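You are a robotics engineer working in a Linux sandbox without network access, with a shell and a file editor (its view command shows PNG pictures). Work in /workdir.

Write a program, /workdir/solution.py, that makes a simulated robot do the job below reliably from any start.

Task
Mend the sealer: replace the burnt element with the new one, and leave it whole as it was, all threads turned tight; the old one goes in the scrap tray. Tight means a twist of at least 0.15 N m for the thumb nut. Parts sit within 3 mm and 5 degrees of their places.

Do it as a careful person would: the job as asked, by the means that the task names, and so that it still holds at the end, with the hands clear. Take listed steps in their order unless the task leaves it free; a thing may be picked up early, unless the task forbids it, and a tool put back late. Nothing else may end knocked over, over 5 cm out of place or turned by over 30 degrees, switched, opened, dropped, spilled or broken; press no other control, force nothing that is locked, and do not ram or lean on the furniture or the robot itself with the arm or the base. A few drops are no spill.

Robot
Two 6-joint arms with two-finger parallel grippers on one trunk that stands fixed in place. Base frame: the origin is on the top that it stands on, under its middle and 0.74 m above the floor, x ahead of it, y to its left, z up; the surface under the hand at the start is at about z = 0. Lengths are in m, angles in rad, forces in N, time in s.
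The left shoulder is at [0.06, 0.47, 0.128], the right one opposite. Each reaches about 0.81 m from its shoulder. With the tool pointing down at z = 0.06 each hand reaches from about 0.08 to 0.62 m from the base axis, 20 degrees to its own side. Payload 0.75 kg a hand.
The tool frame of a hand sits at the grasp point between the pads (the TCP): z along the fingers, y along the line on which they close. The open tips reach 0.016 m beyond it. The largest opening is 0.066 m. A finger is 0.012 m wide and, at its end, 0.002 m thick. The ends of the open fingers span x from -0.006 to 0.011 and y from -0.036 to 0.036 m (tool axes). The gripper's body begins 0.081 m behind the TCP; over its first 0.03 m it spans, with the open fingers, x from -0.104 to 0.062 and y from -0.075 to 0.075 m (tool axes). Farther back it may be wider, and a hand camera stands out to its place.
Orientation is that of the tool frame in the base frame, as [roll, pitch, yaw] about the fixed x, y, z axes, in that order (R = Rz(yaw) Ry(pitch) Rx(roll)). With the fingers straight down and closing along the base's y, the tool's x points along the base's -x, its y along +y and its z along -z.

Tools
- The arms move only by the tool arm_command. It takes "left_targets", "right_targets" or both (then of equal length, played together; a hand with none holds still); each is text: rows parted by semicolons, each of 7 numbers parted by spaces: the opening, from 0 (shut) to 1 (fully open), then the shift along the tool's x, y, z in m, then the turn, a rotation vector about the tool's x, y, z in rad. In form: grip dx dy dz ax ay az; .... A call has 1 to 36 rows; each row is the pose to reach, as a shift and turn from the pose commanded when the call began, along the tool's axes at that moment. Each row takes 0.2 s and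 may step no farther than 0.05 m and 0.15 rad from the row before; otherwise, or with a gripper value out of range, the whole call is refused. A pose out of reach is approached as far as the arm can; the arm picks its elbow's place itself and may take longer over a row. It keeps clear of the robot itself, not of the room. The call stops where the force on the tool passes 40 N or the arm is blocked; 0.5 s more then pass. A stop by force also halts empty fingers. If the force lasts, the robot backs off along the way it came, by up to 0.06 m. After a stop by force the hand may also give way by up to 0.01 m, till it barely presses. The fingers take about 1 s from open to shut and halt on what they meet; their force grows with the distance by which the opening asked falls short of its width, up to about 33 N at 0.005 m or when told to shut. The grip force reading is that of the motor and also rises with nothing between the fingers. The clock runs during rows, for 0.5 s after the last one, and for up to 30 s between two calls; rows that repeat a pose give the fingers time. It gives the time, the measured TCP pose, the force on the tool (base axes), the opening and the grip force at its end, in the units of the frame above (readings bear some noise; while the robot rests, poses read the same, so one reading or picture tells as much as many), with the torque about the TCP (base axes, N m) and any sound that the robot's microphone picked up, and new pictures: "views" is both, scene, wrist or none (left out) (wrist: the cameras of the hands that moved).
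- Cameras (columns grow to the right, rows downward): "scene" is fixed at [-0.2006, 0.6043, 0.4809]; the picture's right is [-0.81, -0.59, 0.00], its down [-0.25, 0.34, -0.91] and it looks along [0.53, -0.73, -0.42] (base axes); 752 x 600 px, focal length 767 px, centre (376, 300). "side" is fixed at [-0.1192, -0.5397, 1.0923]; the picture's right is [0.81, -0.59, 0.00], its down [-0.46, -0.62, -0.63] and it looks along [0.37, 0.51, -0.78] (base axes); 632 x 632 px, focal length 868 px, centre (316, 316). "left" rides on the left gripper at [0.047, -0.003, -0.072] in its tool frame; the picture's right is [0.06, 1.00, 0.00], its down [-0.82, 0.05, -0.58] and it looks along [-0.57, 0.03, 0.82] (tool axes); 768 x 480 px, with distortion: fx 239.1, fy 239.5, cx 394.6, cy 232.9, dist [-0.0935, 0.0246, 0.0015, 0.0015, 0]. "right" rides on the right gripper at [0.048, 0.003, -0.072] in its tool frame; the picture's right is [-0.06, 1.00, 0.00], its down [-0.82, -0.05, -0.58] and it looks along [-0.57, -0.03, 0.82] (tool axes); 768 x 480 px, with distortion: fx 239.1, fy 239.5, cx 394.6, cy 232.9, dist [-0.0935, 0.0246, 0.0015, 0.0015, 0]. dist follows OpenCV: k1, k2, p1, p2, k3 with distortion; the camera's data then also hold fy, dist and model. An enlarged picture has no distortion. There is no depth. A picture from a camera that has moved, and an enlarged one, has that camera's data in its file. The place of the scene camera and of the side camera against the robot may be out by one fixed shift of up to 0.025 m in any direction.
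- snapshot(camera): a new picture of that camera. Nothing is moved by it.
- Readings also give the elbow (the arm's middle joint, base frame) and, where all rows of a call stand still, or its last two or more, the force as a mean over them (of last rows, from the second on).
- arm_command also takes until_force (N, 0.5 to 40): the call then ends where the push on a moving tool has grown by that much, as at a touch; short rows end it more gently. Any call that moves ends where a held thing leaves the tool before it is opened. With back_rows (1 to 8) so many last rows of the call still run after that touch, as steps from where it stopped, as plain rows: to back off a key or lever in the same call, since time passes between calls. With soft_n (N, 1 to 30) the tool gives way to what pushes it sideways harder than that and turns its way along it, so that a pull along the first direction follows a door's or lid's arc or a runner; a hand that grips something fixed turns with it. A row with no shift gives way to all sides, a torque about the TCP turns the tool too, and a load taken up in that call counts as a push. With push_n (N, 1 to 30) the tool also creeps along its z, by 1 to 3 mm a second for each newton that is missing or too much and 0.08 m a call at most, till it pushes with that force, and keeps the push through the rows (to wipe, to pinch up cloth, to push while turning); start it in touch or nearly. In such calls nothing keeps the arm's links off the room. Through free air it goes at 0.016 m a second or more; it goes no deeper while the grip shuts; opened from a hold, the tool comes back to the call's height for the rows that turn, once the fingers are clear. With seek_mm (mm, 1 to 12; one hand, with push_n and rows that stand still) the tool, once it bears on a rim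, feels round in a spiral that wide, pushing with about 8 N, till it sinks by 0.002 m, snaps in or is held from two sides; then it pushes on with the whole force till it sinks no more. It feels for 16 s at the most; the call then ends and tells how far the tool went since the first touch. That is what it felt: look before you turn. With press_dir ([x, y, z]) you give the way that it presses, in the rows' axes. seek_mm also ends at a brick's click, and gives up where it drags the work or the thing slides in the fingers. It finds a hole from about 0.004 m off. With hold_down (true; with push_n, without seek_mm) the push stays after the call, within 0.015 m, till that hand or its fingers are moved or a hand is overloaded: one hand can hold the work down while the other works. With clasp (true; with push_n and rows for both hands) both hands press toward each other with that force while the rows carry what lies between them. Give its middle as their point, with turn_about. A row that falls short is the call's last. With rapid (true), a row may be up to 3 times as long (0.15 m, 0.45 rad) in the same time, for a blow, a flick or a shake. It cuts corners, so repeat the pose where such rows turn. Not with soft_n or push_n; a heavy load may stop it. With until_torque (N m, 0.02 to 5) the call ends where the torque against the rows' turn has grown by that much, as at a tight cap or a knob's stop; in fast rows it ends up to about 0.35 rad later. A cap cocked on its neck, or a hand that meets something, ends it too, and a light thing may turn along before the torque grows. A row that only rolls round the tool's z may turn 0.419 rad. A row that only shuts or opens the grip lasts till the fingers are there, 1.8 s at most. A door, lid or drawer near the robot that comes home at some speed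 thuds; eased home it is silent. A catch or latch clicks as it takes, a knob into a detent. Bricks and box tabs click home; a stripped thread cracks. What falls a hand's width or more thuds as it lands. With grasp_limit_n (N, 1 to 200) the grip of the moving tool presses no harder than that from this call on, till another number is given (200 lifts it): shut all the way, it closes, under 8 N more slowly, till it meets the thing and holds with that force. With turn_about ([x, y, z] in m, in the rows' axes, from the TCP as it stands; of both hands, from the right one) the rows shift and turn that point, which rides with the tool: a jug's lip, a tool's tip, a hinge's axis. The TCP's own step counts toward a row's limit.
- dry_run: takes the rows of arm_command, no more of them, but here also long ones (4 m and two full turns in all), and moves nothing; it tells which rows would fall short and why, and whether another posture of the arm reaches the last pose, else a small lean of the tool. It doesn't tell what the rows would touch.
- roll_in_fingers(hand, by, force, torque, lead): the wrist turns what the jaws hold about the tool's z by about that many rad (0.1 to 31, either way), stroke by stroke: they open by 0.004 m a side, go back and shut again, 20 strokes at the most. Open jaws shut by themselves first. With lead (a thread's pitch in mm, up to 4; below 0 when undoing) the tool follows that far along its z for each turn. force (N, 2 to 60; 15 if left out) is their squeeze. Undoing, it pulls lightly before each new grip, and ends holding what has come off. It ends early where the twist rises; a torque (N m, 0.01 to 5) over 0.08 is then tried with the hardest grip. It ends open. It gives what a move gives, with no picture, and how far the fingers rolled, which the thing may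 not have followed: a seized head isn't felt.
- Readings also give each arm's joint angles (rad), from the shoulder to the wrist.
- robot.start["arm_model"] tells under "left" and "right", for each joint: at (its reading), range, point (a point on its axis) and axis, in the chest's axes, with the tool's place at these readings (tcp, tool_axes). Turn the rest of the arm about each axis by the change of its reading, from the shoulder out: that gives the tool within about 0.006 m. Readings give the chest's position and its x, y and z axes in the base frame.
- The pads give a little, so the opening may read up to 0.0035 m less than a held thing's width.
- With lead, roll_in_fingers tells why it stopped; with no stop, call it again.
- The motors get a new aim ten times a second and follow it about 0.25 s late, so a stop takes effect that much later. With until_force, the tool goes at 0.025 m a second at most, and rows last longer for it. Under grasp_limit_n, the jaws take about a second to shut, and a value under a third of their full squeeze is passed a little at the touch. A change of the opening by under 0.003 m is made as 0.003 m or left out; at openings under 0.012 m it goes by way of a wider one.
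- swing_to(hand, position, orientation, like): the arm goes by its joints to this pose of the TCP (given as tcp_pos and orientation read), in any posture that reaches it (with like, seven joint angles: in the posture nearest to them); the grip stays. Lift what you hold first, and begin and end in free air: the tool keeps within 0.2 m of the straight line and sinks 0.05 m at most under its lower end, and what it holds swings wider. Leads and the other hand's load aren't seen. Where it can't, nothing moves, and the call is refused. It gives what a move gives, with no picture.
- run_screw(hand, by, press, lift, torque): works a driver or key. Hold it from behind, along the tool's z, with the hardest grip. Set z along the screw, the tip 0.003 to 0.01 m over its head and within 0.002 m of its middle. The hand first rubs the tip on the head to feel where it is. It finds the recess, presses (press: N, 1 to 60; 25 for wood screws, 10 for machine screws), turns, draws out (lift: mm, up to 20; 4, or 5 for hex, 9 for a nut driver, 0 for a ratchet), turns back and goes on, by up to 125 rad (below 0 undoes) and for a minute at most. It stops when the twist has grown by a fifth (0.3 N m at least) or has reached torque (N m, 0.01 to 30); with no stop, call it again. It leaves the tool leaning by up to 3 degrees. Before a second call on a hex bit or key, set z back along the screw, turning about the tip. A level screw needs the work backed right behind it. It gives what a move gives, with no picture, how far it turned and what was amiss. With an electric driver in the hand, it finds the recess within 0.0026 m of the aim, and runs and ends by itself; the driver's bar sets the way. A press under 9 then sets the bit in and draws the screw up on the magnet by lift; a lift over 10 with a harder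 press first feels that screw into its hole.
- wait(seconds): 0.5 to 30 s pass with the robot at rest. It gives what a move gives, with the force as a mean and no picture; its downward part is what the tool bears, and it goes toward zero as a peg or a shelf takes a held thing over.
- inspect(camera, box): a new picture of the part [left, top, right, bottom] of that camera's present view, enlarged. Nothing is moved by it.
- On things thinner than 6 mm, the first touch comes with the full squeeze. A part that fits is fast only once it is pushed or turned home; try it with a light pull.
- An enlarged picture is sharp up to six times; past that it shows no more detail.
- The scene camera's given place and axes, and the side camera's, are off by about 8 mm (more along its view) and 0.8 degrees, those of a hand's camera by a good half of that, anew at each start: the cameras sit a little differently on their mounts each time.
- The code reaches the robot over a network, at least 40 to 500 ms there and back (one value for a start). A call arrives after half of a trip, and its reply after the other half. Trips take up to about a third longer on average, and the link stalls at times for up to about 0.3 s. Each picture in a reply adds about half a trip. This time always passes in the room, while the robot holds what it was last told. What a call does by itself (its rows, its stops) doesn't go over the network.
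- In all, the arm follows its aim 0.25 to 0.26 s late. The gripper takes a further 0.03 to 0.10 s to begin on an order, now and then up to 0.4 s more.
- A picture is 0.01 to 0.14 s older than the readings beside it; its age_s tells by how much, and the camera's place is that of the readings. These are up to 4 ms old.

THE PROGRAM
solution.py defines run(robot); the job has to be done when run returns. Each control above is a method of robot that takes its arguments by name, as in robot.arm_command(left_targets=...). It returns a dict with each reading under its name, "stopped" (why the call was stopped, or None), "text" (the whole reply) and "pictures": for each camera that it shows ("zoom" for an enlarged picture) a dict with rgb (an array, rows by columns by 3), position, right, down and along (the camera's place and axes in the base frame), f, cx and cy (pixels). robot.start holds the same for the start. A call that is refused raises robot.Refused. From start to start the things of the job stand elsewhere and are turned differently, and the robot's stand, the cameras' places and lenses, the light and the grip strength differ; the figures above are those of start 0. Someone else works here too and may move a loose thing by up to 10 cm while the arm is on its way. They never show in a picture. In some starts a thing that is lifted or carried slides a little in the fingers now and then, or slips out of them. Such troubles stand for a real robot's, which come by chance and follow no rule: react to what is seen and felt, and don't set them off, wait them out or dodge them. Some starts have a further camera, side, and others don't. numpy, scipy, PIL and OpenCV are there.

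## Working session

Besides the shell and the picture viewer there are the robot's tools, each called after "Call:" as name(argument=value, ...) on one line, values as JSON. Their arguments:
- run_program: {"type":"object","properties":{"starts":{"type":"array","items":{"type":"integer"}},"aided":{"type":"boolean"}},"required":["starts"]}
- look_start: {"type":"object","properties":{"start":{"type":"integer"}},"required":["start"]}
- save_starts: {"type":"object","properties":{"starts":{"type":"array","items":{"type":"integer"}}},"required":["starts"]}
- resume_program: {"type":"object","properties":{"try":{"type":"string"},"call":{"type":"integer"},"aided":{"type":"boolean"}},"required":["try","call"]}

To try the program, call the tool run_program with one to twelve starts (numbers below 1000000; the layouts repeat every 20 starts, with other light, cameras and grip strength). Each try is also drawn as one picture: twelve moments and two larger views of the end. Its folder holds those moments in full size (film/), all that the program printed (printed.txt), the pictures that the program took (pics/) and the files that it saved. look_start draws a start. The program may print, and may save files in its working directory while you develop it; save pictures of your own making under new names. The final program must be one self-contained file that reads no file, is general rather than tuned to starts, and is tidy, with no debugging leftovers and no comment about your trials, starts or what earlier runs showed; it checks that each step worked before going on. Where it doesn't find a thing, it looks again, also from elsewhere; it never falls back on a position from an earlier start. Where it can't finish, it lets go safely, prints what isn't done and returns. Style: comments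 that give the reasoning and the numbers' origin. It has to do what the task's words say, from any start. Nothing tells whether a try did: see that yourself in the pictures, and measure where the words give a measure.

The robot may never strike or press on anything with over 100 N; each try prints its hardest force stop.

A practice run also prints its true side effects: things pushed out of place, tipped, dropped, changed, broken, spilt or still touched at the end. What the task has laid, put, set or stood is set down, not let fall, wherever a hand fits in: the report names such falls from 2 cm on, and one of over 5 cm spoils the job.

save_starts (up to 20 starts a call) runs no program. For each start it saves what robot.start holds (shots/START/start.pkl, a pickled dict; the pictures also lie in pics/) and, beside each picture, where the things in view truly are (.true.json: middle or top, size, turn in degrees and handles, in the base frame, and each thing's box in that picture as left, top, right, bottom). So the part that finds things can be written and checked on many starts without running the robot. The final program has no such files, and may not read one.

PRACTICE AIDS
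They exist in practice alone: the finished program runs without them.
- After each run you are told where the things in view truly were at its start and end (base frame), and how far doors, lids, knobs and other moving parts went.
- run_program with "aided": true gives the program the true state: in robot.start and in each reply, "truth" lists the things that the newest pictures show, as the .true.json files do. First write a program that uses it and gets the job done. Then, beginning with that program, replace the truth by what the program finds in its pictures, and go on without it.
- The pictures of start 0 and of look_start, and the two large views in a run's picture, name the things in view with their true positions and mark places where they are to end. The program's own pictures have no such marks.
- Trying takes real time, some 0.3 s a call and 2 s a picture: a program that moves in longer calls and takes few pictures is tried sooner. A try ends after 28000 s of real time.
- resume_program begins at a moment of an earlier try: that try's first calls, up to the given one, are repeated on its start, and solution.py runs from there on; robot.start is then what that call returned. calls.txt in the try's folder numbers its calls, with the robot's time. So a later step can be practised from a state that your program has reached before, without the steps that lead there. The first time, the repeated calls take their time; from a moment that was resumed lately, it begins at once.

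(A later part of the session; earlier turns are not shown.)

```bash
cd /workdir && sed -n 1,420p src/e_job.py
```

```text
# ---------------------------------------------------------------------------------------------
# The things
# ---------------------------------------------------------------------------------------------

LEANS = -35 * DEG, 45 * DEG  # at which the gripper's housing, and its camera, still clear the table by 2 cm

# How far a part may be from where it was last seen: flat on a known level, flat at any height, anyhow,
# anyhow on the table, and on its thread.
FLAT = spread_of([5 * MM, 5 * MM, 0.7 * MM], np.array([0.3, 0.3, 5]) * DEG)
LEVEL = FLAT + spread_of(8 * MM * Z, 0)
ASKEW = spread_of(5 * MM, 7 * DEG)
ON_TABLE = spread_of([5 * MM, 5 * MM, 1 * MM], 7 * DEG)
ON_THREAD = spread_of([0.2 * MM, 0.2 * MM, 8 * MM], np.array([0.5, 0.5, 12]) * DEG)


# A way to take a part: toward which end, how far off its middle, and with what lean of the tool.
Way = namedtuple('Way', 'end offset lean', defaults=(0.0, 0.0))


class Fixture:
    """A thing that is not to be handled. The arms keep clear of it, less what `give` allows."""

    def __init__(self, name, boxes, placed=np.eye(4), give=0.0, seen=True):
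        self.name, self.boxes, self.pose, self.give, self.seen = name, boxes, placed, give, seen


class Part:
    """A thing that lies somewhere in the sealer's frame, or rides in a hand."""

    swing, blur = 90 * DEG, 2.5 * MM  # through what turn, and how finely, it is searched for
    way, give, lie = Way(0), 0.0, UPRIGHT
    leeway = np.zeros((1, 3))  # by what it may be laid off a spot on the table
    dropped = False  # whether it may have fallen
    toppled = False  # whether it has to be laid down and taken again before it is put in its place

    def __init__(self, name, placed, seen=True):
        self.name, self.seen, self.seated = name, seen, False
        self.hand, self.held, self.first_held, self.lying = None, None, None, placed
        self.level = placed[2, 3]  # the height of its top where what it lies on fixes that; None if it lies askew
        self.tried = []  # the places to look from and the ways to take it that have been tried since it was last held

    @property
    def pose(self):
        return self.lying if self.hand is None else self.hand.tool @ self.held

    @pose.setter
    def pose(self, placed):
        if self.hand is None:
            self.lying = placed
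        else:
            self.held = inv(self.hand.tool) @ placed

    @property
    def place(self):
        return self.pose[:3, 3]

    def lowest(self, placed):
        return min(apply(placed, corners_of(low_and_high))[:, 2].min() for low_and_high in self.boxes)

    def lies(self):
        """Each way in which it may lie flat: which face is up, and the height of that."""
        return [(UPRIGHT, level) for level in self.levels]

    def shape(self, placed):
        """The edges to know it by, when it has about this pose."""
        return self.edges

    def expected(self):
        """Where it should be, and the spread of that."""
        if self.hand:
            return self.hand.tool @ self.first_held, self.loose
        if self.level is not None:
            return levelled(self.pose, self.level), FLAT
        if self.lowest(self.pose) > 8 * MM:
            return self.pose, ASKEW
        to_own_axes = np.kron(np.eye(2), self.pose[:3, :3].T)
        return raised(self.pose, -self.lowest(self.pose)), to_own_axes @ ON_TABLE @ to_own_axes.T

    def guesses(self, placed):
        """Where a fit should begin. Long edges say nothing of a slide along them, or a rocking in the fingers."""
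        pivot = pose(-self.way.end * self.way.offset * Y)
        rocked = [pivot @ pose(axes=rot(angle * DEG * X)) @ inv(pivot) for angle in (-3.5, 3.5) if self.hand]
        return [placed @ change for change in [pose(slide * MM * Y) for slide in (0, -4, 4, -9, 9)] + rocked]

    def upright_at(self, placed):
        """The level pose nearest to one."""
        return levelled(placed, placed[2, 3])

    def sightings(self, view, around, radius, swing, hidden):
        """Level poses near one at which a picture shows something like it."""
        edges = self.shape(around)(apply(inv(around), view.camera[:3, 3]))
        return search(view, edges, around, radius, swing, self.blur, hidden)

    def falls(self, placed):
        """How it may lie after a fall, if it was sighted at this level pose."""
        return [placed]

    def looks_upright(self, eye):
        """Whether, seen from this point in its frame, it looks the same as from over its top."""
        return False

    def hold(self):
        """The tool's pose on the part. The fingers close across it, off its middle and toward one end,
        so that the camera looks down the hole there."""
        return downward([0, -self.way.end * self.way.offset, TIP - self.bite], self.way.end * 90 * DEG)

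    def grasp(self, hand):
        """The tool's pose for taking it. A leaning tool rolls the part square to its pads as they shut."""
        middle = pose(self.boxes[0][0, 2] / 2 * Z)
        return self.pose @ middle @ pose(axes=rot(-self.way.lean * Y)) @ inv(middle) @ self.hold()

    def gripped(self):
        return self.hand is not None and self.hand.opening == 0 and abs(self.hand.gap - self.width) < 4 * MM

    def taken_by(self, hand):
        self.held = self.first_held = inv(self.hold())
        self.hand, self.seated, self.tried = hand, False, []

    def left_at(self, level, seated=False):
        self.lying, self.hand, self.level, self.seated = self.pose, None, level, seated
        self.way = type(self).way

    def tool_for(self, placed):
        """The tool's pose that brings the held part to a pose."""
        return placed @ inv(self.held)

    def error(self):
        """How far its holes are from their places at the worst, sideways and upward."""
        apart = apply(self.pose, self.holes) - apply(self.seat, self.holes)
        return np.linalg.norm(apart[:, :2], axis=1).max(), apart[:, 2].max()

    def in_place(self):
        sideways, upward = self.error()
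        return sideways < 3 * MM and upward < 2.5 * MM and tilt_of(self.pose) < 5 * DEG and self.lie == UPRIGHT


# Of each kind of part: `levels` are the heights that its top may have when it lies flat. `bite` is how far the
# fingertips reach below its top; that is as far as there is room, since things may slide in the fingers. It meets its
# pins or studs at `entry` above its seat, and then goes down by `drop`. `tolerance` is for its shift and turn on the
# way there, and is less than half of the play. `loose` is how far it may sit from its usual place in the fingers.
# `ways` gives each way to take it, with how awkward that is.

class Tray(Part):
    edges, boxes, levels, blur, holes = staticmethod(tray_edges), TRAY_WALLS, [25 * MM], 5 * MM, None

    def in_place(self):
        return False


class Element(Part):
    """The burnt element, which may go in the tray any way up. Its frame lies in whichever face is up."""

    quality, levels = staticmethod(warm), np.array([13, 70]) * MM
    bite = 7.5 * MM
    seat, holes = flat([0, 0, 73 * MM]), ELEMENT_HOLES
    entry = drop = PIN_TOP - 64 * MM
    aside = flat([24 * MM, 0, 67 * MM])
    loose = spread_of([0.7 * MM, 5 * MM, 3 * MM], np.array([4, 0.7, 0.8]) * DEG)
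    tolerance = [0.7 * MM, 0.7 * MM, 2 * MM, 1.2 * DEG, 2 * DEG, 0.45 * DEG]

    @property
    def boxes(self):
        return [ON_EDGE if self.lie == ON_SIDE else ELEMENT]

    @property
    def width(self):
        return 2 * self.boxes[0][1, 0]

    @property
    def opening(self):
        return self.width + 16 * MM

    def edges(self, eye):
        return element_edges(eye, self.quality, self.lie)

    def lies(self):
        """After a fall it may be on the table or in the tray, on its rest, against the sealer, or on top of it."""
        if not self.dropped:
            return super().lies()
        return [(lie, (level + 5 * (lie == ON_SIDE)) * MM) for level in (10, 25, 45, 69) for lie in LIES]

    def ways(self, hand):
        """Stretched over the sealer, the right elbow comes down by the lever. The other end of the element,
        or a lean of the tool toward the robot, keeps it clear. A fallen one may be free only near an end,
        and only the left hand can turn it over."""
        detour = 6 * (self.lie != UPRIGHT and hand.side == 'right')
        return {Way(end, offset * MM, lean * DEG): abs(lean) / 5 + (offset - 40) / 6 + (end * hand.facing < 0) + detour
                for end in (1, -1) for offset in (40, 70)[:1 + self.dropped] for lean in range(-20, 21, 5)}


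class NewElement(Element):
    """The new element has to go in with its ribbon up. If it has fallen otherwise, it is laid on the free strip
    beside the rail so that it juts out over the sealer's front. There a hand can turn it over."""

    quality, levels = staticmethod(light), np.array([25, 9, 70]) * MM
    jutting = np.array([24, 120]) * MM

    def shape(self, placed):
        """Wherever it has fallen, its upper face stands out; its flanks may be as grey as what they lie on."""
        return partial(element_edges, quality=light, lie=self.lie, flanks=not self.dropped or self.hand is not None)

    def taken_by(self, hand):
        self.toppled = self.lie != UPRIGHT or self.way.offset > 40 * MM
        if self.toppled:  # its ends look alike, so they are named to suit the hand
            self.way = self.way._replace(end=np.sign(hand.facing))
        super().taken_by(hand)

    def stopover(self):
        """If this hand does not reach the front, it lays the bar where the other one can take it."""
        front, middle = (flat([self.jutting[0], y, BODY[1, 2] - self.boxes[0][0, 2]]) for y in (self.jutting[1], 0))
        return front if self.lie != UPRIGHT and self.hand.ease(self.tool_for(front)) > 0.45 else middle

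    def ready_to_turn(self):
        return self.lie != UPRIGHT and np.linalg.norm(self.place[:2] - self.jutting) < 12 * MM


class Cover(Part):
    edges, boxes, levels, swing = staticmethod(cover_edges), [CHANNEL, FLANGE], np.array([19, 77]) * MM, 180 * DEG
    width, opening, bite = 25 * MM, 40 * MM, 13 * MM
    seat, holes = flat([0, 0, 77 * MM]), COVER_HOLES
    entry = drop = STUD_TOP - 58 * MM
    aside, leeway = flat([-0.135, 0, 19 * MM]), np.outer([0, 5, 10, 15], X) * MM
    loose = spread_of([0.7 * MM, 5 * MM, 3 * MM], np.array([4, 2, 0.8]) * DEG)
    tolerance = [0.8 * MM, 0.8 * MM, 2 * MM, 1.2 * DEG, 1.5 * DEG, 0.6 * DEG]

    def ways(self, hand):
        """Where it lies by the trunk, a lean that raises the flange gives the gripper's housing 15 mm more room."""
        return {Way(1, 20 * MM, -lean * DEG): lean for lean in (0, 12)[:1 if self.seated else 2]}


class Nut(Part):
    edges, boxes, levels = staticmethod(nut_edges), [NUT * [0.95, 0.95, 1]], np.array([18, 79, 88]) * MM
    swing, blur, width = 0.0, 5 * MM, 25 * MM
    holes, leeway = np.zeros((1, 3)), np.array([0 * X, 8 * X, 16 * X, -15 * Y, -30 * Y]) * MM
    entry, drop = STUD_TOP - 61 * MM, 4.5 * MM  # the thread begins 4.5 mm below the stud's tip
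    tolerance = [0.55 * MM, 0.55 * MM, 2 * MM, 1.5 * DEG, 1.5 * DEG, 20 * DEG]

    def __init__(self, name, stud, aside):
        self.seat, self.aside, self.tight = flat(stud + 79 * MM * Z), flat([*aside, 18 * MM]), True
        super().__init__(name, self.seat)

    def at_stud(self):
        return np.linalg.norm(self.place - self.seat[:3, 3]) < 15 * MM

    @property
    def opening(self):
        """At its stud, a finger opened any wider would not pass between it and the cover's channel."""
        return 31 * MM if self.at_stud() else 42 * MM

    @property
    def bite(self):
        """At its stud, the fingers thicken into the channel if their tips go lower than 71 mm."""
        return np.clip(self.place[2] - 71 * MM, 8 * MM, 13 * MM) if self.at_stud() else 13 * MM

    @property
    def loose(self):
        return ASKEW if self.toppled else spread_of([3 * MM, 0.7 * MM, 4 * MM], np.array([1.5, 1.5, 8]) * DEG)

    def lowest(self, placed):
        rims = [radius * ring(24) + height * Z for radius, *heights in (KNOB, COLLAR) for height in heights]
        return apply(placed, np.concatenate(rims))[:, 2].min()

    def shape(self, placed):
        toppled = self.toppled if self.hand else tilt_of(placed) > 12 * DEG
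        return nut_outline if toppled else nut_edges

    def expected(self):
        if self.seated:
            return flat([*self.seat[:2, 3], self.place[2]], yaw_of(self.pose)), ON_THREAD
        return super().expected()

    def guesses(self, placed):
        turns = (0, 10, -10) if self.shape(placed) is nut_edges else (0,)
        return [placed @ flat([0, 0, 0], turn * DEG) for turn in turns]

    def upright_at(self, placed):
        return flat(apply(placed, KNOB_MIDDLE) - KNOB_MIDDLE)

    def sightings(self, view, around, radius, swing, hidden):
        """However it lies, it shows as a brass spot round the middle of its knob."""
        spot = Edges()
        spot.circle((0, 0, 0), 12 * MM, brass, 24)
        places = search(view, spot, flat(apply(around, KNOB_MIDDLE)), radius, 0, self.blur, hidden)
        return [placed @ pose(-KNOB_MIDDLE) for placed in places[:2]]

    def falls(self, placed):
        """On the rims of collar and knob, on its side, against something, or upside down."""
        turns = [tilt * DEG * axis for tilt, count in ((47, 12), (90, 12), (135, 8), (180, 1)) for axis in ring(count)]
        return [placed @ pose(KNOB_MIDDLE, rot(turn)) @ pose(-KNOB_MIDDLE) for turn in turns]

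    def looks_upright(self, eye):
        return unit(eye)[2] < -np.cos(18 * DEG)

    def ways(self, hand):
        """`end` counts twelfths of a turn; a nut on its side is best taken square to its axis. The farther it has
        toppled, the farther the tool should lean back, so as to right it. By the sealer's side, only a lean reaches
        it. The left hand only fetches what has rolled out of the right one's reach."""
        def awkward(end, lean):
            best = 0 if tilt < 65 * DEG else 30 * DEG if on_side and end == 6 else LEANS[0]
            return abs(end) / 2 + 12 * (on_side and end % 6 != 0) + 10 * (lean != best) + 20 * (hand.side == 'left')

        tilt = tilt_of(self.pose)
        on_side = 12 * DEG < tilt < 165 * DEG
        return {Way(end, 0.0, lean): awkward(end, lean) for end in range(-5, 7) for lean in (LEANS[0], 0.0, 30 * DEG)}

    def stopover(self):
        """On the free table, with the tool leaning so as to right it. It then drops into the nearest pose
        in which it can rest; from over 120 degrees that would be upside down again."""
        place = [-0.14, -0.01 if self.hand.side == 'right' else 0.07, 0]
        spots = [downward(place, self.hand.facing, lean) @ self.held for lean in (0, *np.linspace(*LEANS, 17))]
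        spot = min(spots, key=lambda spot: min(tilt_of(spot), 120 * DEG))
        return raised(spot, -self.lowest(spot))

    def hold(self):
        """On two of its flats."""
        return downward([0, 0, TIP - self.bite], 15 * DEG)

    def grasp(self, hand):
        tilt, yaw = tilt_of(self.pose), hand.facing + self.way.end * 30 * DEG
        if tilt < 12 * DEG:
            yaw += wrapped(yaw_of(self.pose) + 15 * DEG, 30 * DEG)
            if self.way.lean == 0:
                return downward(self.place + (TIP - self.bite) * Z, yaw)
        elif tilt < 165 * DEG:
            yaw = np.arctan2(self.pose[1, 2], self.pose[0, 2]) + self.way.end * 30 * DEG
        # The knob's middle comes between the pads, 7 mm from their tips if these stay 3 mm above the ground.
        tool = downward(apply(self.pose, KNOB_MIDDLE), yaw, self.way.lean) @ pose([-2 * MM, 0, 7 * MM - TIP])
        return raised(tool, max(0, self.lowest(self.pose) + 3 * MM - apply(tool, TIP_CORNERS)[:, 2].min()))

    def taken_by(self, hand):
        held = inv(hand.tool) @ self.pose
        self.toppled = tilt_of(self.pose) > 12 * DEG or self.way.lean != 0 or hand.side == 'left'
        super().taken_by(hand)
        if self.toppled:
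            self.held = self.first_held = held

    def tool_for(self, placed):
        """An upright nut may be turned any way; the hand keeps its camera toward its shoulder."""
        turn = 0 if self.toppled else self.hand.facing + np.pi - yaw_of(placed @ inv(self.held))
        return placed @ flat([0, 0, 0], turn) @ inv(self.held)

    def in_place(self):
        """It is on its stud, whether on the thread or not."""
        sideways, upward = self.error()
        return sideways < 3 * MM and upward < 9 * MM and tilt_of(self.pose) < 12 * DEG


# ---------------------------------------------------------------------------------------------
# The job
# ---------------------------------------------------------------------------------------------

ROUGHLY = [1.2 * MM, 1.2 * MM, 2.2 * MM, 2 * DEG, 2 * DEG, 2 * DEG]  # tolerance of a grasp
TRAVEL = 135 * MM  # height of the grasp point at which fingers and load clear the nuts by 2 cm
STROKE = 2.75      # the wrist rolls from -3.05 to 3.05 rad; the rest is kept for finding the nut's flats
TIGHT = 0.25       # N m: the 0.15 asked for, and three times the scatter of the reading


class Job:
    def __init__(self, robot):
        self.robot = robot
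        self.left, self.right, self.working = Hand(robot, 'left'), Hand(robot, 'right'), None
        self.cover, self.burnt = Cover('cover', Cover.seat), Element('burnt element', Element.seat)
        self.nuts = [Nut('thumb nut at the hinge', STUDS[0], (-0.118, -0.14)),
                     Nut('thumb nut at the front', STUDS[1], (-0.168, -0.14))]
        # Until they have been seen, these two poses only say on which side of the sealer the search begins.
        self.fresh = NewElement('new element', flat([0.13, 0, 0]), seen=False)
        self.tray = Tray('scrap tray', flat([0, 0.24, 0], 90 * DEG), seen=False)
        self.loose = [self.cover, self.burnt, self.fresh, self.tray, *self.nuts]
        self.sealer, self.rest = Fixture('sealer', [BODY]), Fixture('rest', REST, give=14 * MM, seen=False)
        self.trunk = Fixture('trunk', TRUNK, give=-5 * MM)
        self.things = [self.sealer, Fixture('posts', [POSTS]), Fixture('lever', [LEVER], LEVER_OPEN),
                       Fixture('rail and studs', FITTINGS, give=14 * MM), self.rest, self.trunk, *self.loose]
        for part in (self.cover, self.burnt, *self.nuts):
            part.seated = True

    # -- seeing --

    def hidden(self, points, eye, itself=None):
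        """Which points other things hide from the eye."""
        def covered(far, placed, boxes, margin):
            far, near = apply(inv(placed), far), apply(inv(placed), eye)
            return np.any([behind(far, near, low - margin, high + margin) for low, high in boxes], 0)

        hidden = [covered(points, thing.pose, thing.boxes, MM * (X + Y))
                  for thing in self.things if thing is not itself and thing.seen and not thing.give]
        # A loose element could be mistaken for the other one, the burnt one for the brown rest and, without its
        # ribbon, either for the rail. So whatever is seen against these is left out, too.
        if isinstance(itself, Element) and itself.hand is None:
            beyond = eye + 9 * (points - eye)
            if itself.lie != UPRIGHT:
                hidden.append(covered(beyond, np.eye(4), [RAIL], 2 * MM))
            for other in [self.burnt] if itself is self.fresh else [self.fresh, self.rest]:
                hidden.append(covered(beyond, other.pose, other.boxes, 7 * MM) & other.seen)
        return np.any(hidden, 0)

    def in_sight(self, part, placed, whole=None):
        """The part's shape, at about this pose, less the edges that are hidden."""
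        def shape(eye):
            edges = (whole or part.shape(placed))(eye)
            return edges.keep(~self.hidden(apply(placed, edges.points), apply(placed, eye), part))
        return shape

    def landmarks(self, eye, with_cover=True):
        """What a hand steers by: the sealer with its tight nuts, and the cover while that sits on it."""
        edges = self.in_sight(self.sealer, np.eye(4), sealer_edges)(eye)
        fixed = [(nut, nut.seat, round_nut_edges) for nut in self.nuts if nut.tight]
        if with_cover and self.cover.seated:
            fixed.append((self.cover, self.cover.pose, cover_edges))
        for part, placed, shape in fixed:
            edges.include(self.in_sight(part, placed, shape)(apply(inv(placed), eye)), placed)
        return edges

    def look(self, hand, with_cover=True):
        """Take a picture and steer by the sealer in it. The view is `steady` if the sealer was found there."""
        def fit_sealer():
            spread = hand.doubt_about(np.eye(4))
            reach = np.clip(3 * np.sqrt(np.trace(spread[:3, :3])) * 239 / view.camera[2, 3], 6, 30)
            return Fit([view], partial(self.landmarks, with_cover=with_cover), np.eye(4), spread, reach)
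```

```bash
cd /workdir && sed -n 420,740p src/e_job.py
```

```text
        view = hand.view()
        fit, doubt = fit_sealer(), hand.doubt.copy()
        if fit.share < 0.85 and fit.visible > 50:
            hand.jolted(8 * MM)  # perhaps the sealer has been moved
            other = fit_sealer()
            if other.share > 0.85 and other.count > 1.15 * fit.count:
                note('  SEALER MOVED %.2f %d' % (fit.share, fit.count))  # DEV
                fit = other
            else:
                hand.doubt = doubt
        view.steady = fit.share > 0.6 and fit.count > (12 if fit.share > 0.9 else 25)
        old = hand.place  # DEV
        shown('look', view, hand, fit)  # DEV
        if view.steady:
            hand.learn(view, fit)
            self.trunk.pose = hand.base
        note('look', len(LOG) - 1, hand.side[0], '%.2f %d' % (fit.share, fit.count), 'moved', mm(hand.place - old), tl(hand.tool), 'gap %.1f' % (hand.gap * 1e3), sealer_truth(self.robot))  # DEV
        return view

    def fit_part(self, hand, part, view, expected, spread, reach=8, shape=None):
        """The best fit of a part that should be near a pose; a held one is sought where it was last."""
        placed = part.pose if part.hand else expected
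        if not part.hand:
            spread = spread + hand.doubt_about(expected)
        shape = self.in_sight(part, placed, shape)
        fit = best_of(Fit([view], shape, expected, spread, reach, guess) for guess in part.guesses(placed))
        for twin in self.loose:
            if twin is not part and twin.seen and twin.holes is part.holes and \
                    np.linalg.norm(twin.place - fit.pose[:3, 3]) < 12 * MM:
                fit.share = fit.merit = 0
        return fit

    def seek(self, hand, part, view, around, radius, swing, reach):
        """The best fit of a loose part within a radius of a level pose. It is taken to lie flat on that level,
        unless that fits poorly and a fall explains the picture better. The fit's `level` is None then."""
        def best(poses, spread, shape=None):
            return best_of(self.fit_part(hand, part, view, placed, spread, reach, shape) for placed in poses)

        def hidden(points):
            """Beyond the arms' reach stands a leaflet, whose lines look like bars."""
            on_table = points + (points - eye) * points[:, 2:] / (eye[2] - points[:, 2:])
            return self.hidden(points, eye, part) | (on_table[:, 0] > 0.25)

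        eye = view.camera[:3, 3]
        places = part.sightings(view, around, radius, swing, hidden)
        fit = best(places, FLAT)
        fit.level = around[2, 3]
        if fit.share < 0.85:
            other = best(places, LEVEL)
            if other.share < 0.85:
                fallen = best([fall for placed in places for fall in part.falls(placed)], ASKEW)
                note('    flat %.2f %d level %.2f %d fallen %.2f %d' % (fit.share, fit.count, other.share, other.count, fallen.share, fallen.count))  # DEV
                if not part.looks_upright(apply(inv(fallen.pose), eye)) and \
                        fallen.merit > 1.15 * best(places, LEVEL, part.shape(fallen.pose)).merit:
                    other = fallen
            if other.merit > 1.15 * fit.merit:
                fit, other.level = other, None
        return fit

    def look_for_ribbon(self, part, view, known=False):
        """Only its faint ribbon tells that the new element has fallen right side up. Once seen, that is `known`."""
        if part is self.fresh and part.dropped and part.hand is None and part.lie != ON_SIDE and not known:
            shape = self.in_sight(part, part.pose, ribbon_edges)
            ribbon = Fit([view], shape, part.pose, spread_of(0.3 * MM, 0.2 * DEG), 2)
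            note('  ribbon %d of %d' % (ribbon.count, ribbon.visible))  # DEV
            part.lie = UPRIGHT if ribbon.count > 15 else UPSIDE_DOWN

    def measure(self, hand, part, view):
        """See exactly where a part is that is about where it should be."""
        expected, spread = part.expected()
        fit = self.fit_part(hand, part, view, expected, spread)
        fit.level = part.level
        if fit.share < 0.8:
            if part.hand or part.seated:
                hand.jolted(3 * MM * part.seated)
                other = self.fit_part(hand, part, view, expected, spread, 20)
                other.level = part.level
            else:
                other = self.seek(hand, part, view, part.upright_at(expected), 25 * MM, part.swing / 6, 8)
            fit = best_of([fit, other])
        good = fit.share > (0.55 if fit.level is None else 0.62) and fit.count > 25
        shown(part.name, view, None, fit)  # DEV
        old = part.pose  # DEV
        if good:
            part.pose, part.level, part.seen = fit.pose if part.hand else hand.learn(view, fit), fit.level, True
            self.look_for_ribbon(part, view, known=part.lie == UPRIGHT)
        note('  measure' if good else '  MISS', part.name, '%.2f %d' % (fit.share, fit.count), ps(part.pose if good else fit.pose), 'ASKEW' * (fit.level is None), 'moved', mm(fit.pose[:3, 3] - old[:3, 3]), 'held ' + ps(inv(part.first_held) @ part.held) if part.hand else '', truth_of(self.robot, part))  # DEV
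        return good

    def check(self, hand, *parts):
        """Look, and see that the parts are about where they were. A held part that the lamp's glare hides
        is taken to sit as before, as long as the fingers stand at its width."""
        view = self.look(hand)
        for part in parts:
            if not (view.steady if part is self.sealer else self.measure(hand, part, view) or part.gripped()):
                part.seen = part is self.sealer
                raise Setback(f'the {part.name} is not where it was')

    def find_sealer(self, views, expected, radius):
        """The sealer's level pose in the frame of the views' cameras, or None."""
        top = Edges()
        top.rectangle(*BODY, 0, blue)
        spread = spread_of([0.02, 0.02, 0.01], [0.015, 0.015, 0.1])
        fits = [Fit([view], self.landmarks, raised(placed, -50 * MM), spread, 16) for view in views
                for placed in search(view, top, raised(expected, 50 * MM), radius, 40 * DEG, 7 * MM)]
        best = best_of(fits)
        note('sealer', '%.2f %d' % (best.share, best.count), ps(best.pose))  # DEV
        return levelled(best.pose, 0) if best.share > 0.65 and best.merit > 55 else None

    def vantages(self, hand):
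        """Places to look from that keep clear of the sealer's lever, each with the spot that it sees best."""
        y = -0.04 if hand is self.right else 0.1
        places = [((-0.01, y), downward([-0.02, y, 0.185])),
                  ((-0.13, y), downward([-0.125, y, 0.175])),
                  ((-0.15, y - 0.06), downward([-0.16, y - 0.06, 0.15], hand.facing)),
                  ((0.14, y), downward([0.03, y, 0.15], 0, 30 * DEG)),
                  ((0.15, y - 0.06), downward([0.08, y + 0.04, 0.15], -60 * DEG)),
                  ((0.15, y + 0.12), downward([0.04, y + 0.04, 0.15], 45 * DEG, 20 * DEG))]
        if hand is self.right:
            places += [((-0.16, -0.22), downward([-0.17, -0.22, 0.15], hand.facing)),
                       ((-0.13, 0.12), downward([-0.14, 0.08, 0.175]))]
        else:
            places += [((0, 0.22), downward([0.02, 0.22, 0.18], -90 * DEG)),
                       ((0, 0.33), downward([0.02, 0.33, 0.18], -90 * DEG))]
        return [(spot, hand.within_reach(goal)) for spot, goal in places]

    def survey(self, hand):
        """Bring a hand over the sealer and find out where it is."""
        for _, goal in self.vantages(hand)[:4]:
            self.travel(hand, goal, FULL_GAP if hand.opening > 0 else None)
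            hand.anchor()
            found = self.find_sealer([hand.view()], np.eye(4), 0.14)
            if found is not None:
                hand.rebase(found)
                if self.look(hand).steady:
                    return
        raise Setback('the sealer cannot be seen')

    def spot(self, hand, part, near, radius, lies):
        """Look whether a lost part lies within a radius of a point of the table's plane, in one of the given ways."""
        view, fits = self.look(hand), []
        for lie, level in lies:
            part.lie, around = lie, flat([*near, level], 90 * DEG if part is self.tray else 0)
            fits.append(self.seek(hand, part, view, around, radius, part.swing, 5))
            fits[-1].lie = lie
            note('  find', part.name, lie, mm(level), '%.2f %d' % (fits[-1].share, fits[-1].count), ps(fits[-1].pose), 'ASKEW' * (fits[-1].level is None), truth_of(self.robot, part))  # DEV
            if lie == UPRIGHT and fits[-1].share > 0.85 and fits[-1].count > 0.7 * len(part.edges(Z).points):
                break
        fit = best_of(fits)
        part.lie = fit.lie
        shown(part.name, view, None, fit)  # DEV
        if fit.share > 0.7 and fit.count > 0.45 * len(part.edges(Z).points):
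            part.pose, part.level, part.seen = hand.learn(view, fit), fit.level, True
            self.look_for_ribbon(part, view)
            part.seated = part.in_place()
            if part is self.fresh and not self.rest.seen:
                self.rest.pose, self.rest.seen = levelled(part.pose, 0), True
        return part.seen

    def find(self, part, hand):
        """If a part has been lost from sight, look for it from one place after another, the nearest first,
        and then with the other hand."""
        def remoteness(vantage):
            return part.tried.count(vantage[0]) + np.linalg.norm(vantage[0] - part.place[:2])

        if part.seen:
            return
        for seeker in (hand, self.left if hand is self.right else self.right)[:1 if self.load() else 2]:
            self.use(seeker)
            for near, goal in sorted(self.vantages(seeker), key=remoteness):
                self.travel(seeker, goal, FULL_GAP if seeker.opening > 0 else None)
                if self.spot(seeker, part, near, 0.18, part.lies()):
                    part.tried.append(near)
                    return
        part.dropped = True
        raise Setback(f'the {part.name} cannot be found')

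    # -- handling --

    def travel(self, hand, goal, opening=None):
        """Up, across and down to a pose."""
        height = max(TRAVEL, min(hand.place[2], goal[2, 3]))
        way = [raised(t, height - t[2, 3]) for t in (hand.tool, goal) if t[2, 3] < height - 5 * MM] + [goal]
        hand.move(*[hand.within_reach(t) for t in way], opening=opening)

    def park(self, hand):
        aside = downward([-0.14, -0.16, 0.19], 90 * DEG) if hand is self.right else downward([-0.1, 0.32, 0.22])
        self.travel(hand, aside)

    def use(self, hand):
        """One hand works at a time, and the other waits out of its way."""
        if hand is not self.working:
            self.park(self.working)
            self.working = hand
            self.survey(hand)
        return hand

    def room(self, hand, tool, part):
        """How far the arm keeps from all other things when it takes a part with this pose of the tool;
        little or less if it can hardly reach it."""
        q = hand.joints_for(tool)
        if q is None:
            return -1
        play = min(q[ELBOW] - 0.35, hand.chain.range[ROLL, 1] - abs(q[ROLL]) - 0.05)  # 0.2 rad of it count as 16 mm
        rooms, solids = [0.08 * play], hand.solids(q, part.opening)
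        for other in self.things:
            if other.seen and other is not part:
                rooms += [other.give + clearance(apply(inv(other.pose), solid), low_and_high)
                          for solid in solids for low_and_high in other.boxes]
        return min(rooms)

    def choose_grasp(self, part, hands):
        """Of the grasps with room enough, the plainest. Gives the hand for it, and the room."""
        def merit(option):
            hand, part.way, awkward = option
            room = min(self.room(hand, raised(part.grasp(hand), height), part) for height in (0, 45 * MM))
            awkward += (hand is not self.working) + 3 * part.tried.count(part.way) + 30 * (room < 0)
            return min(room, 15 * MM) - awkward * MM, room

        choice = max(((hand, *way) for hand in hands for way in part.ways(hand).items()), key=merit)
        note('grasp', choice[0].side, choice[1].end, mm(choice[1].offset), dg(choice[1].lean), choice[2], mm(merit(choice)))  # DEV
        return choice[0], merit(choice)[1]

    def draw_clear(self, hand, part):
        """The fingers are too thick to close on a long part that lies by the sealer's side. Turned across it and
        leaning until their edge is plumb, they are slim enough to press on its top and draw it away."""
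        yaw = wrapped(yaw_of(part.pose), np.pi)
        across = rot(yaw * Z) @ X
        side = np.sign(across @ (part.place - BODY.mean(0)))

        def pressing(height):
            lean = (-12 if side > 0 else 20) * DEG
            return downward(part.place + height * Z, yaw, lean) @ pose(-TIP_CORNERS[:2].mean(0))

        self.travel(hand, pressing(60 * MM), 15 * MM)
        self.check(hand, part)
        hand.move(pressing(10 * MM), step=10 * MM)
        self.check(hand, part)
        # The knuckles stand out by 40 mm from the pads at the height of the sealer's top.
        away = pose(side * max(15 * MM, 48 * MM + part.opening / 2 - outside(part.place, BODY)) * across)
        hand.move(pressing(-5 * MM), away @ pressing(-5 * MM), away @ pressing(15 * MM), step=4 * MM)
        part.seen = False

    def turn_over(self, hand, bar):
        """Take the bar's jutting end with the tool slanting 45 degrees away from the robot, and swing it to 45 degrees
        toward it. That turns the bar by a quarter, and the pads by another 45 degrees as they square it up. Let go,
        it falls onto the next face or the one after it, so a look tells whether it has to be turned again."""
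        def slanting(angle, middle, yaw=0.0):
            end = flat(middle, yaw) @ pose(70 * MM * Y, rot(angle * DEG * Y))
            return end @ downward((TIP - 6.5 * MM) * Z, -90 * DEG)

        def grasp():
            return slanting(45, apply(bar.pose, bar.boxes[0].mean(0)), wrapped(yaw_of(bar.pose), np.pi))

        self.travel(hand, raised(grasp(), 45 * MM), 50 * MM)  # opened so wide, the lower finger passes beside the bar
        for height in (20 * MM, 0):
            self.check(hand, bar)
            hand.move(raised(grasp(), height), step=6 * MM)
        hand.settle(hand.must_reach(grasp()), ROUGHLY)
        hand.grip(0)
        note('  turning gap', mm(hand.gap))  # DEV
        bar.seen = False
        middle = np.array([bar.jutting[0] + 2 * MM, bar.place[1], BODY[1, 2] + 9 * MM])  # its edges just clear the top
        hand.move(*[raised(slanting(angle, middle), 10 * MM) for angle in (45, 0, -45)], step=6 * MM)
        self.look(hand)
        hand.move(slanting(-45, middle), step=4 * MM)
        hand.settle(hand.must_reach(slanting(-45, middle)), ROUGHLY)
        note('  turned gap', mm(hand.gap), truth_of(self.robot, bar))  # DEV
        hand.grip(50 * MM)
        hand.jolted()
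        hand.move(hand.tool @ pose(-35 * MM * Z), step=8 * MM)
        self.travel(hand, downward(middle + [0, 0.01, 0.08], -90 * DEG), FULL_GAP)  # its flanks do not show from here
        self.spot(hand, bar, middle[:2], 30 * MM, [(lie, (67 + 5 * (lie == ON_SIDE)) * MM) for lie in LIES])

    def let_go(self, hand, part, level):
        hand.grip(part.opening)
        part.left_at(level, part.seated)
        hand.jolted()
        hand.sink(-part.bite - 8 * MM, 4 * MM)

    def close_on(self, hand, part):
        """Bring the open fingers round a part, looking at it all the way, and shut them. If it has been moved
        meanwhile, or lies otherwise than it seemed, this is broken off, and False is given."""
        def as_planned():
            self.check(hand, part)
            change = abs(twist(planned, part.grasp(hand)))
            return change[:3].max() < 12 * MM and max(*change[3:], abs(tilt_of(part.pose) - tilt)) < 35 * DEG

        planned, tilt, hover = part.grasp(hand), tilt_of(part.pose), part.bite + 9 * MM
        self.travel(hand, raised(planned, 45 * MM), part.opening)
        if not as_planned():
            return False
        hand.move(hand.tool_at(hand.over(part.grasp(hand), hover)), step=10 * MM)
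        if not as_planned():
            return False
        hand.settle(hand.over(part.grasp(hand), hover), ROUGHLY)
        hand.sink(hand.place[2] - part.grasp(hand)[2, 3], 3 * MM)
        # From this near, fingers and glare may hide the part; then the last sight of it stands.
        if self.measure(hand, part, self.look(hand)) and np.linalg.norm((part.grasp(hand) - planned)[:3, 3]) > 15 * MM:
            return False
        hand.settle(hand.must_reach(part.grasp(hand)), ROUGHLY)
        note('  grasp off by', ps(inv(part.grasp(hand)) @ hand.tool))  # DEV
        if np.linalg.norm(hand.place - part.grasp(hand)[:3, 3]) > 8 * MM:
            raise Setback(f'the fingers do not get round the {part.name}')
        hand.grip(0)
        hand.jolted()
        note('  gap', mm(hand.gap))  # DEV
        if abs(hand.gap - part.width) > 4 * MM:
            raise Setback(f'the fingers missed the {part.name}')
        return True

    def lift(self, hand, part, height):
        part.taken_by(hand)
        hand.sink(-height)
        hand.move(raised(hand.tool, 15 * MM), step=8 * MM)
        self.check(hand, part)

    def take(self, part, *hands):
        """Have a part upright in one of the hands, wherever and however it lies now."""
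        for _ in range(12):
```

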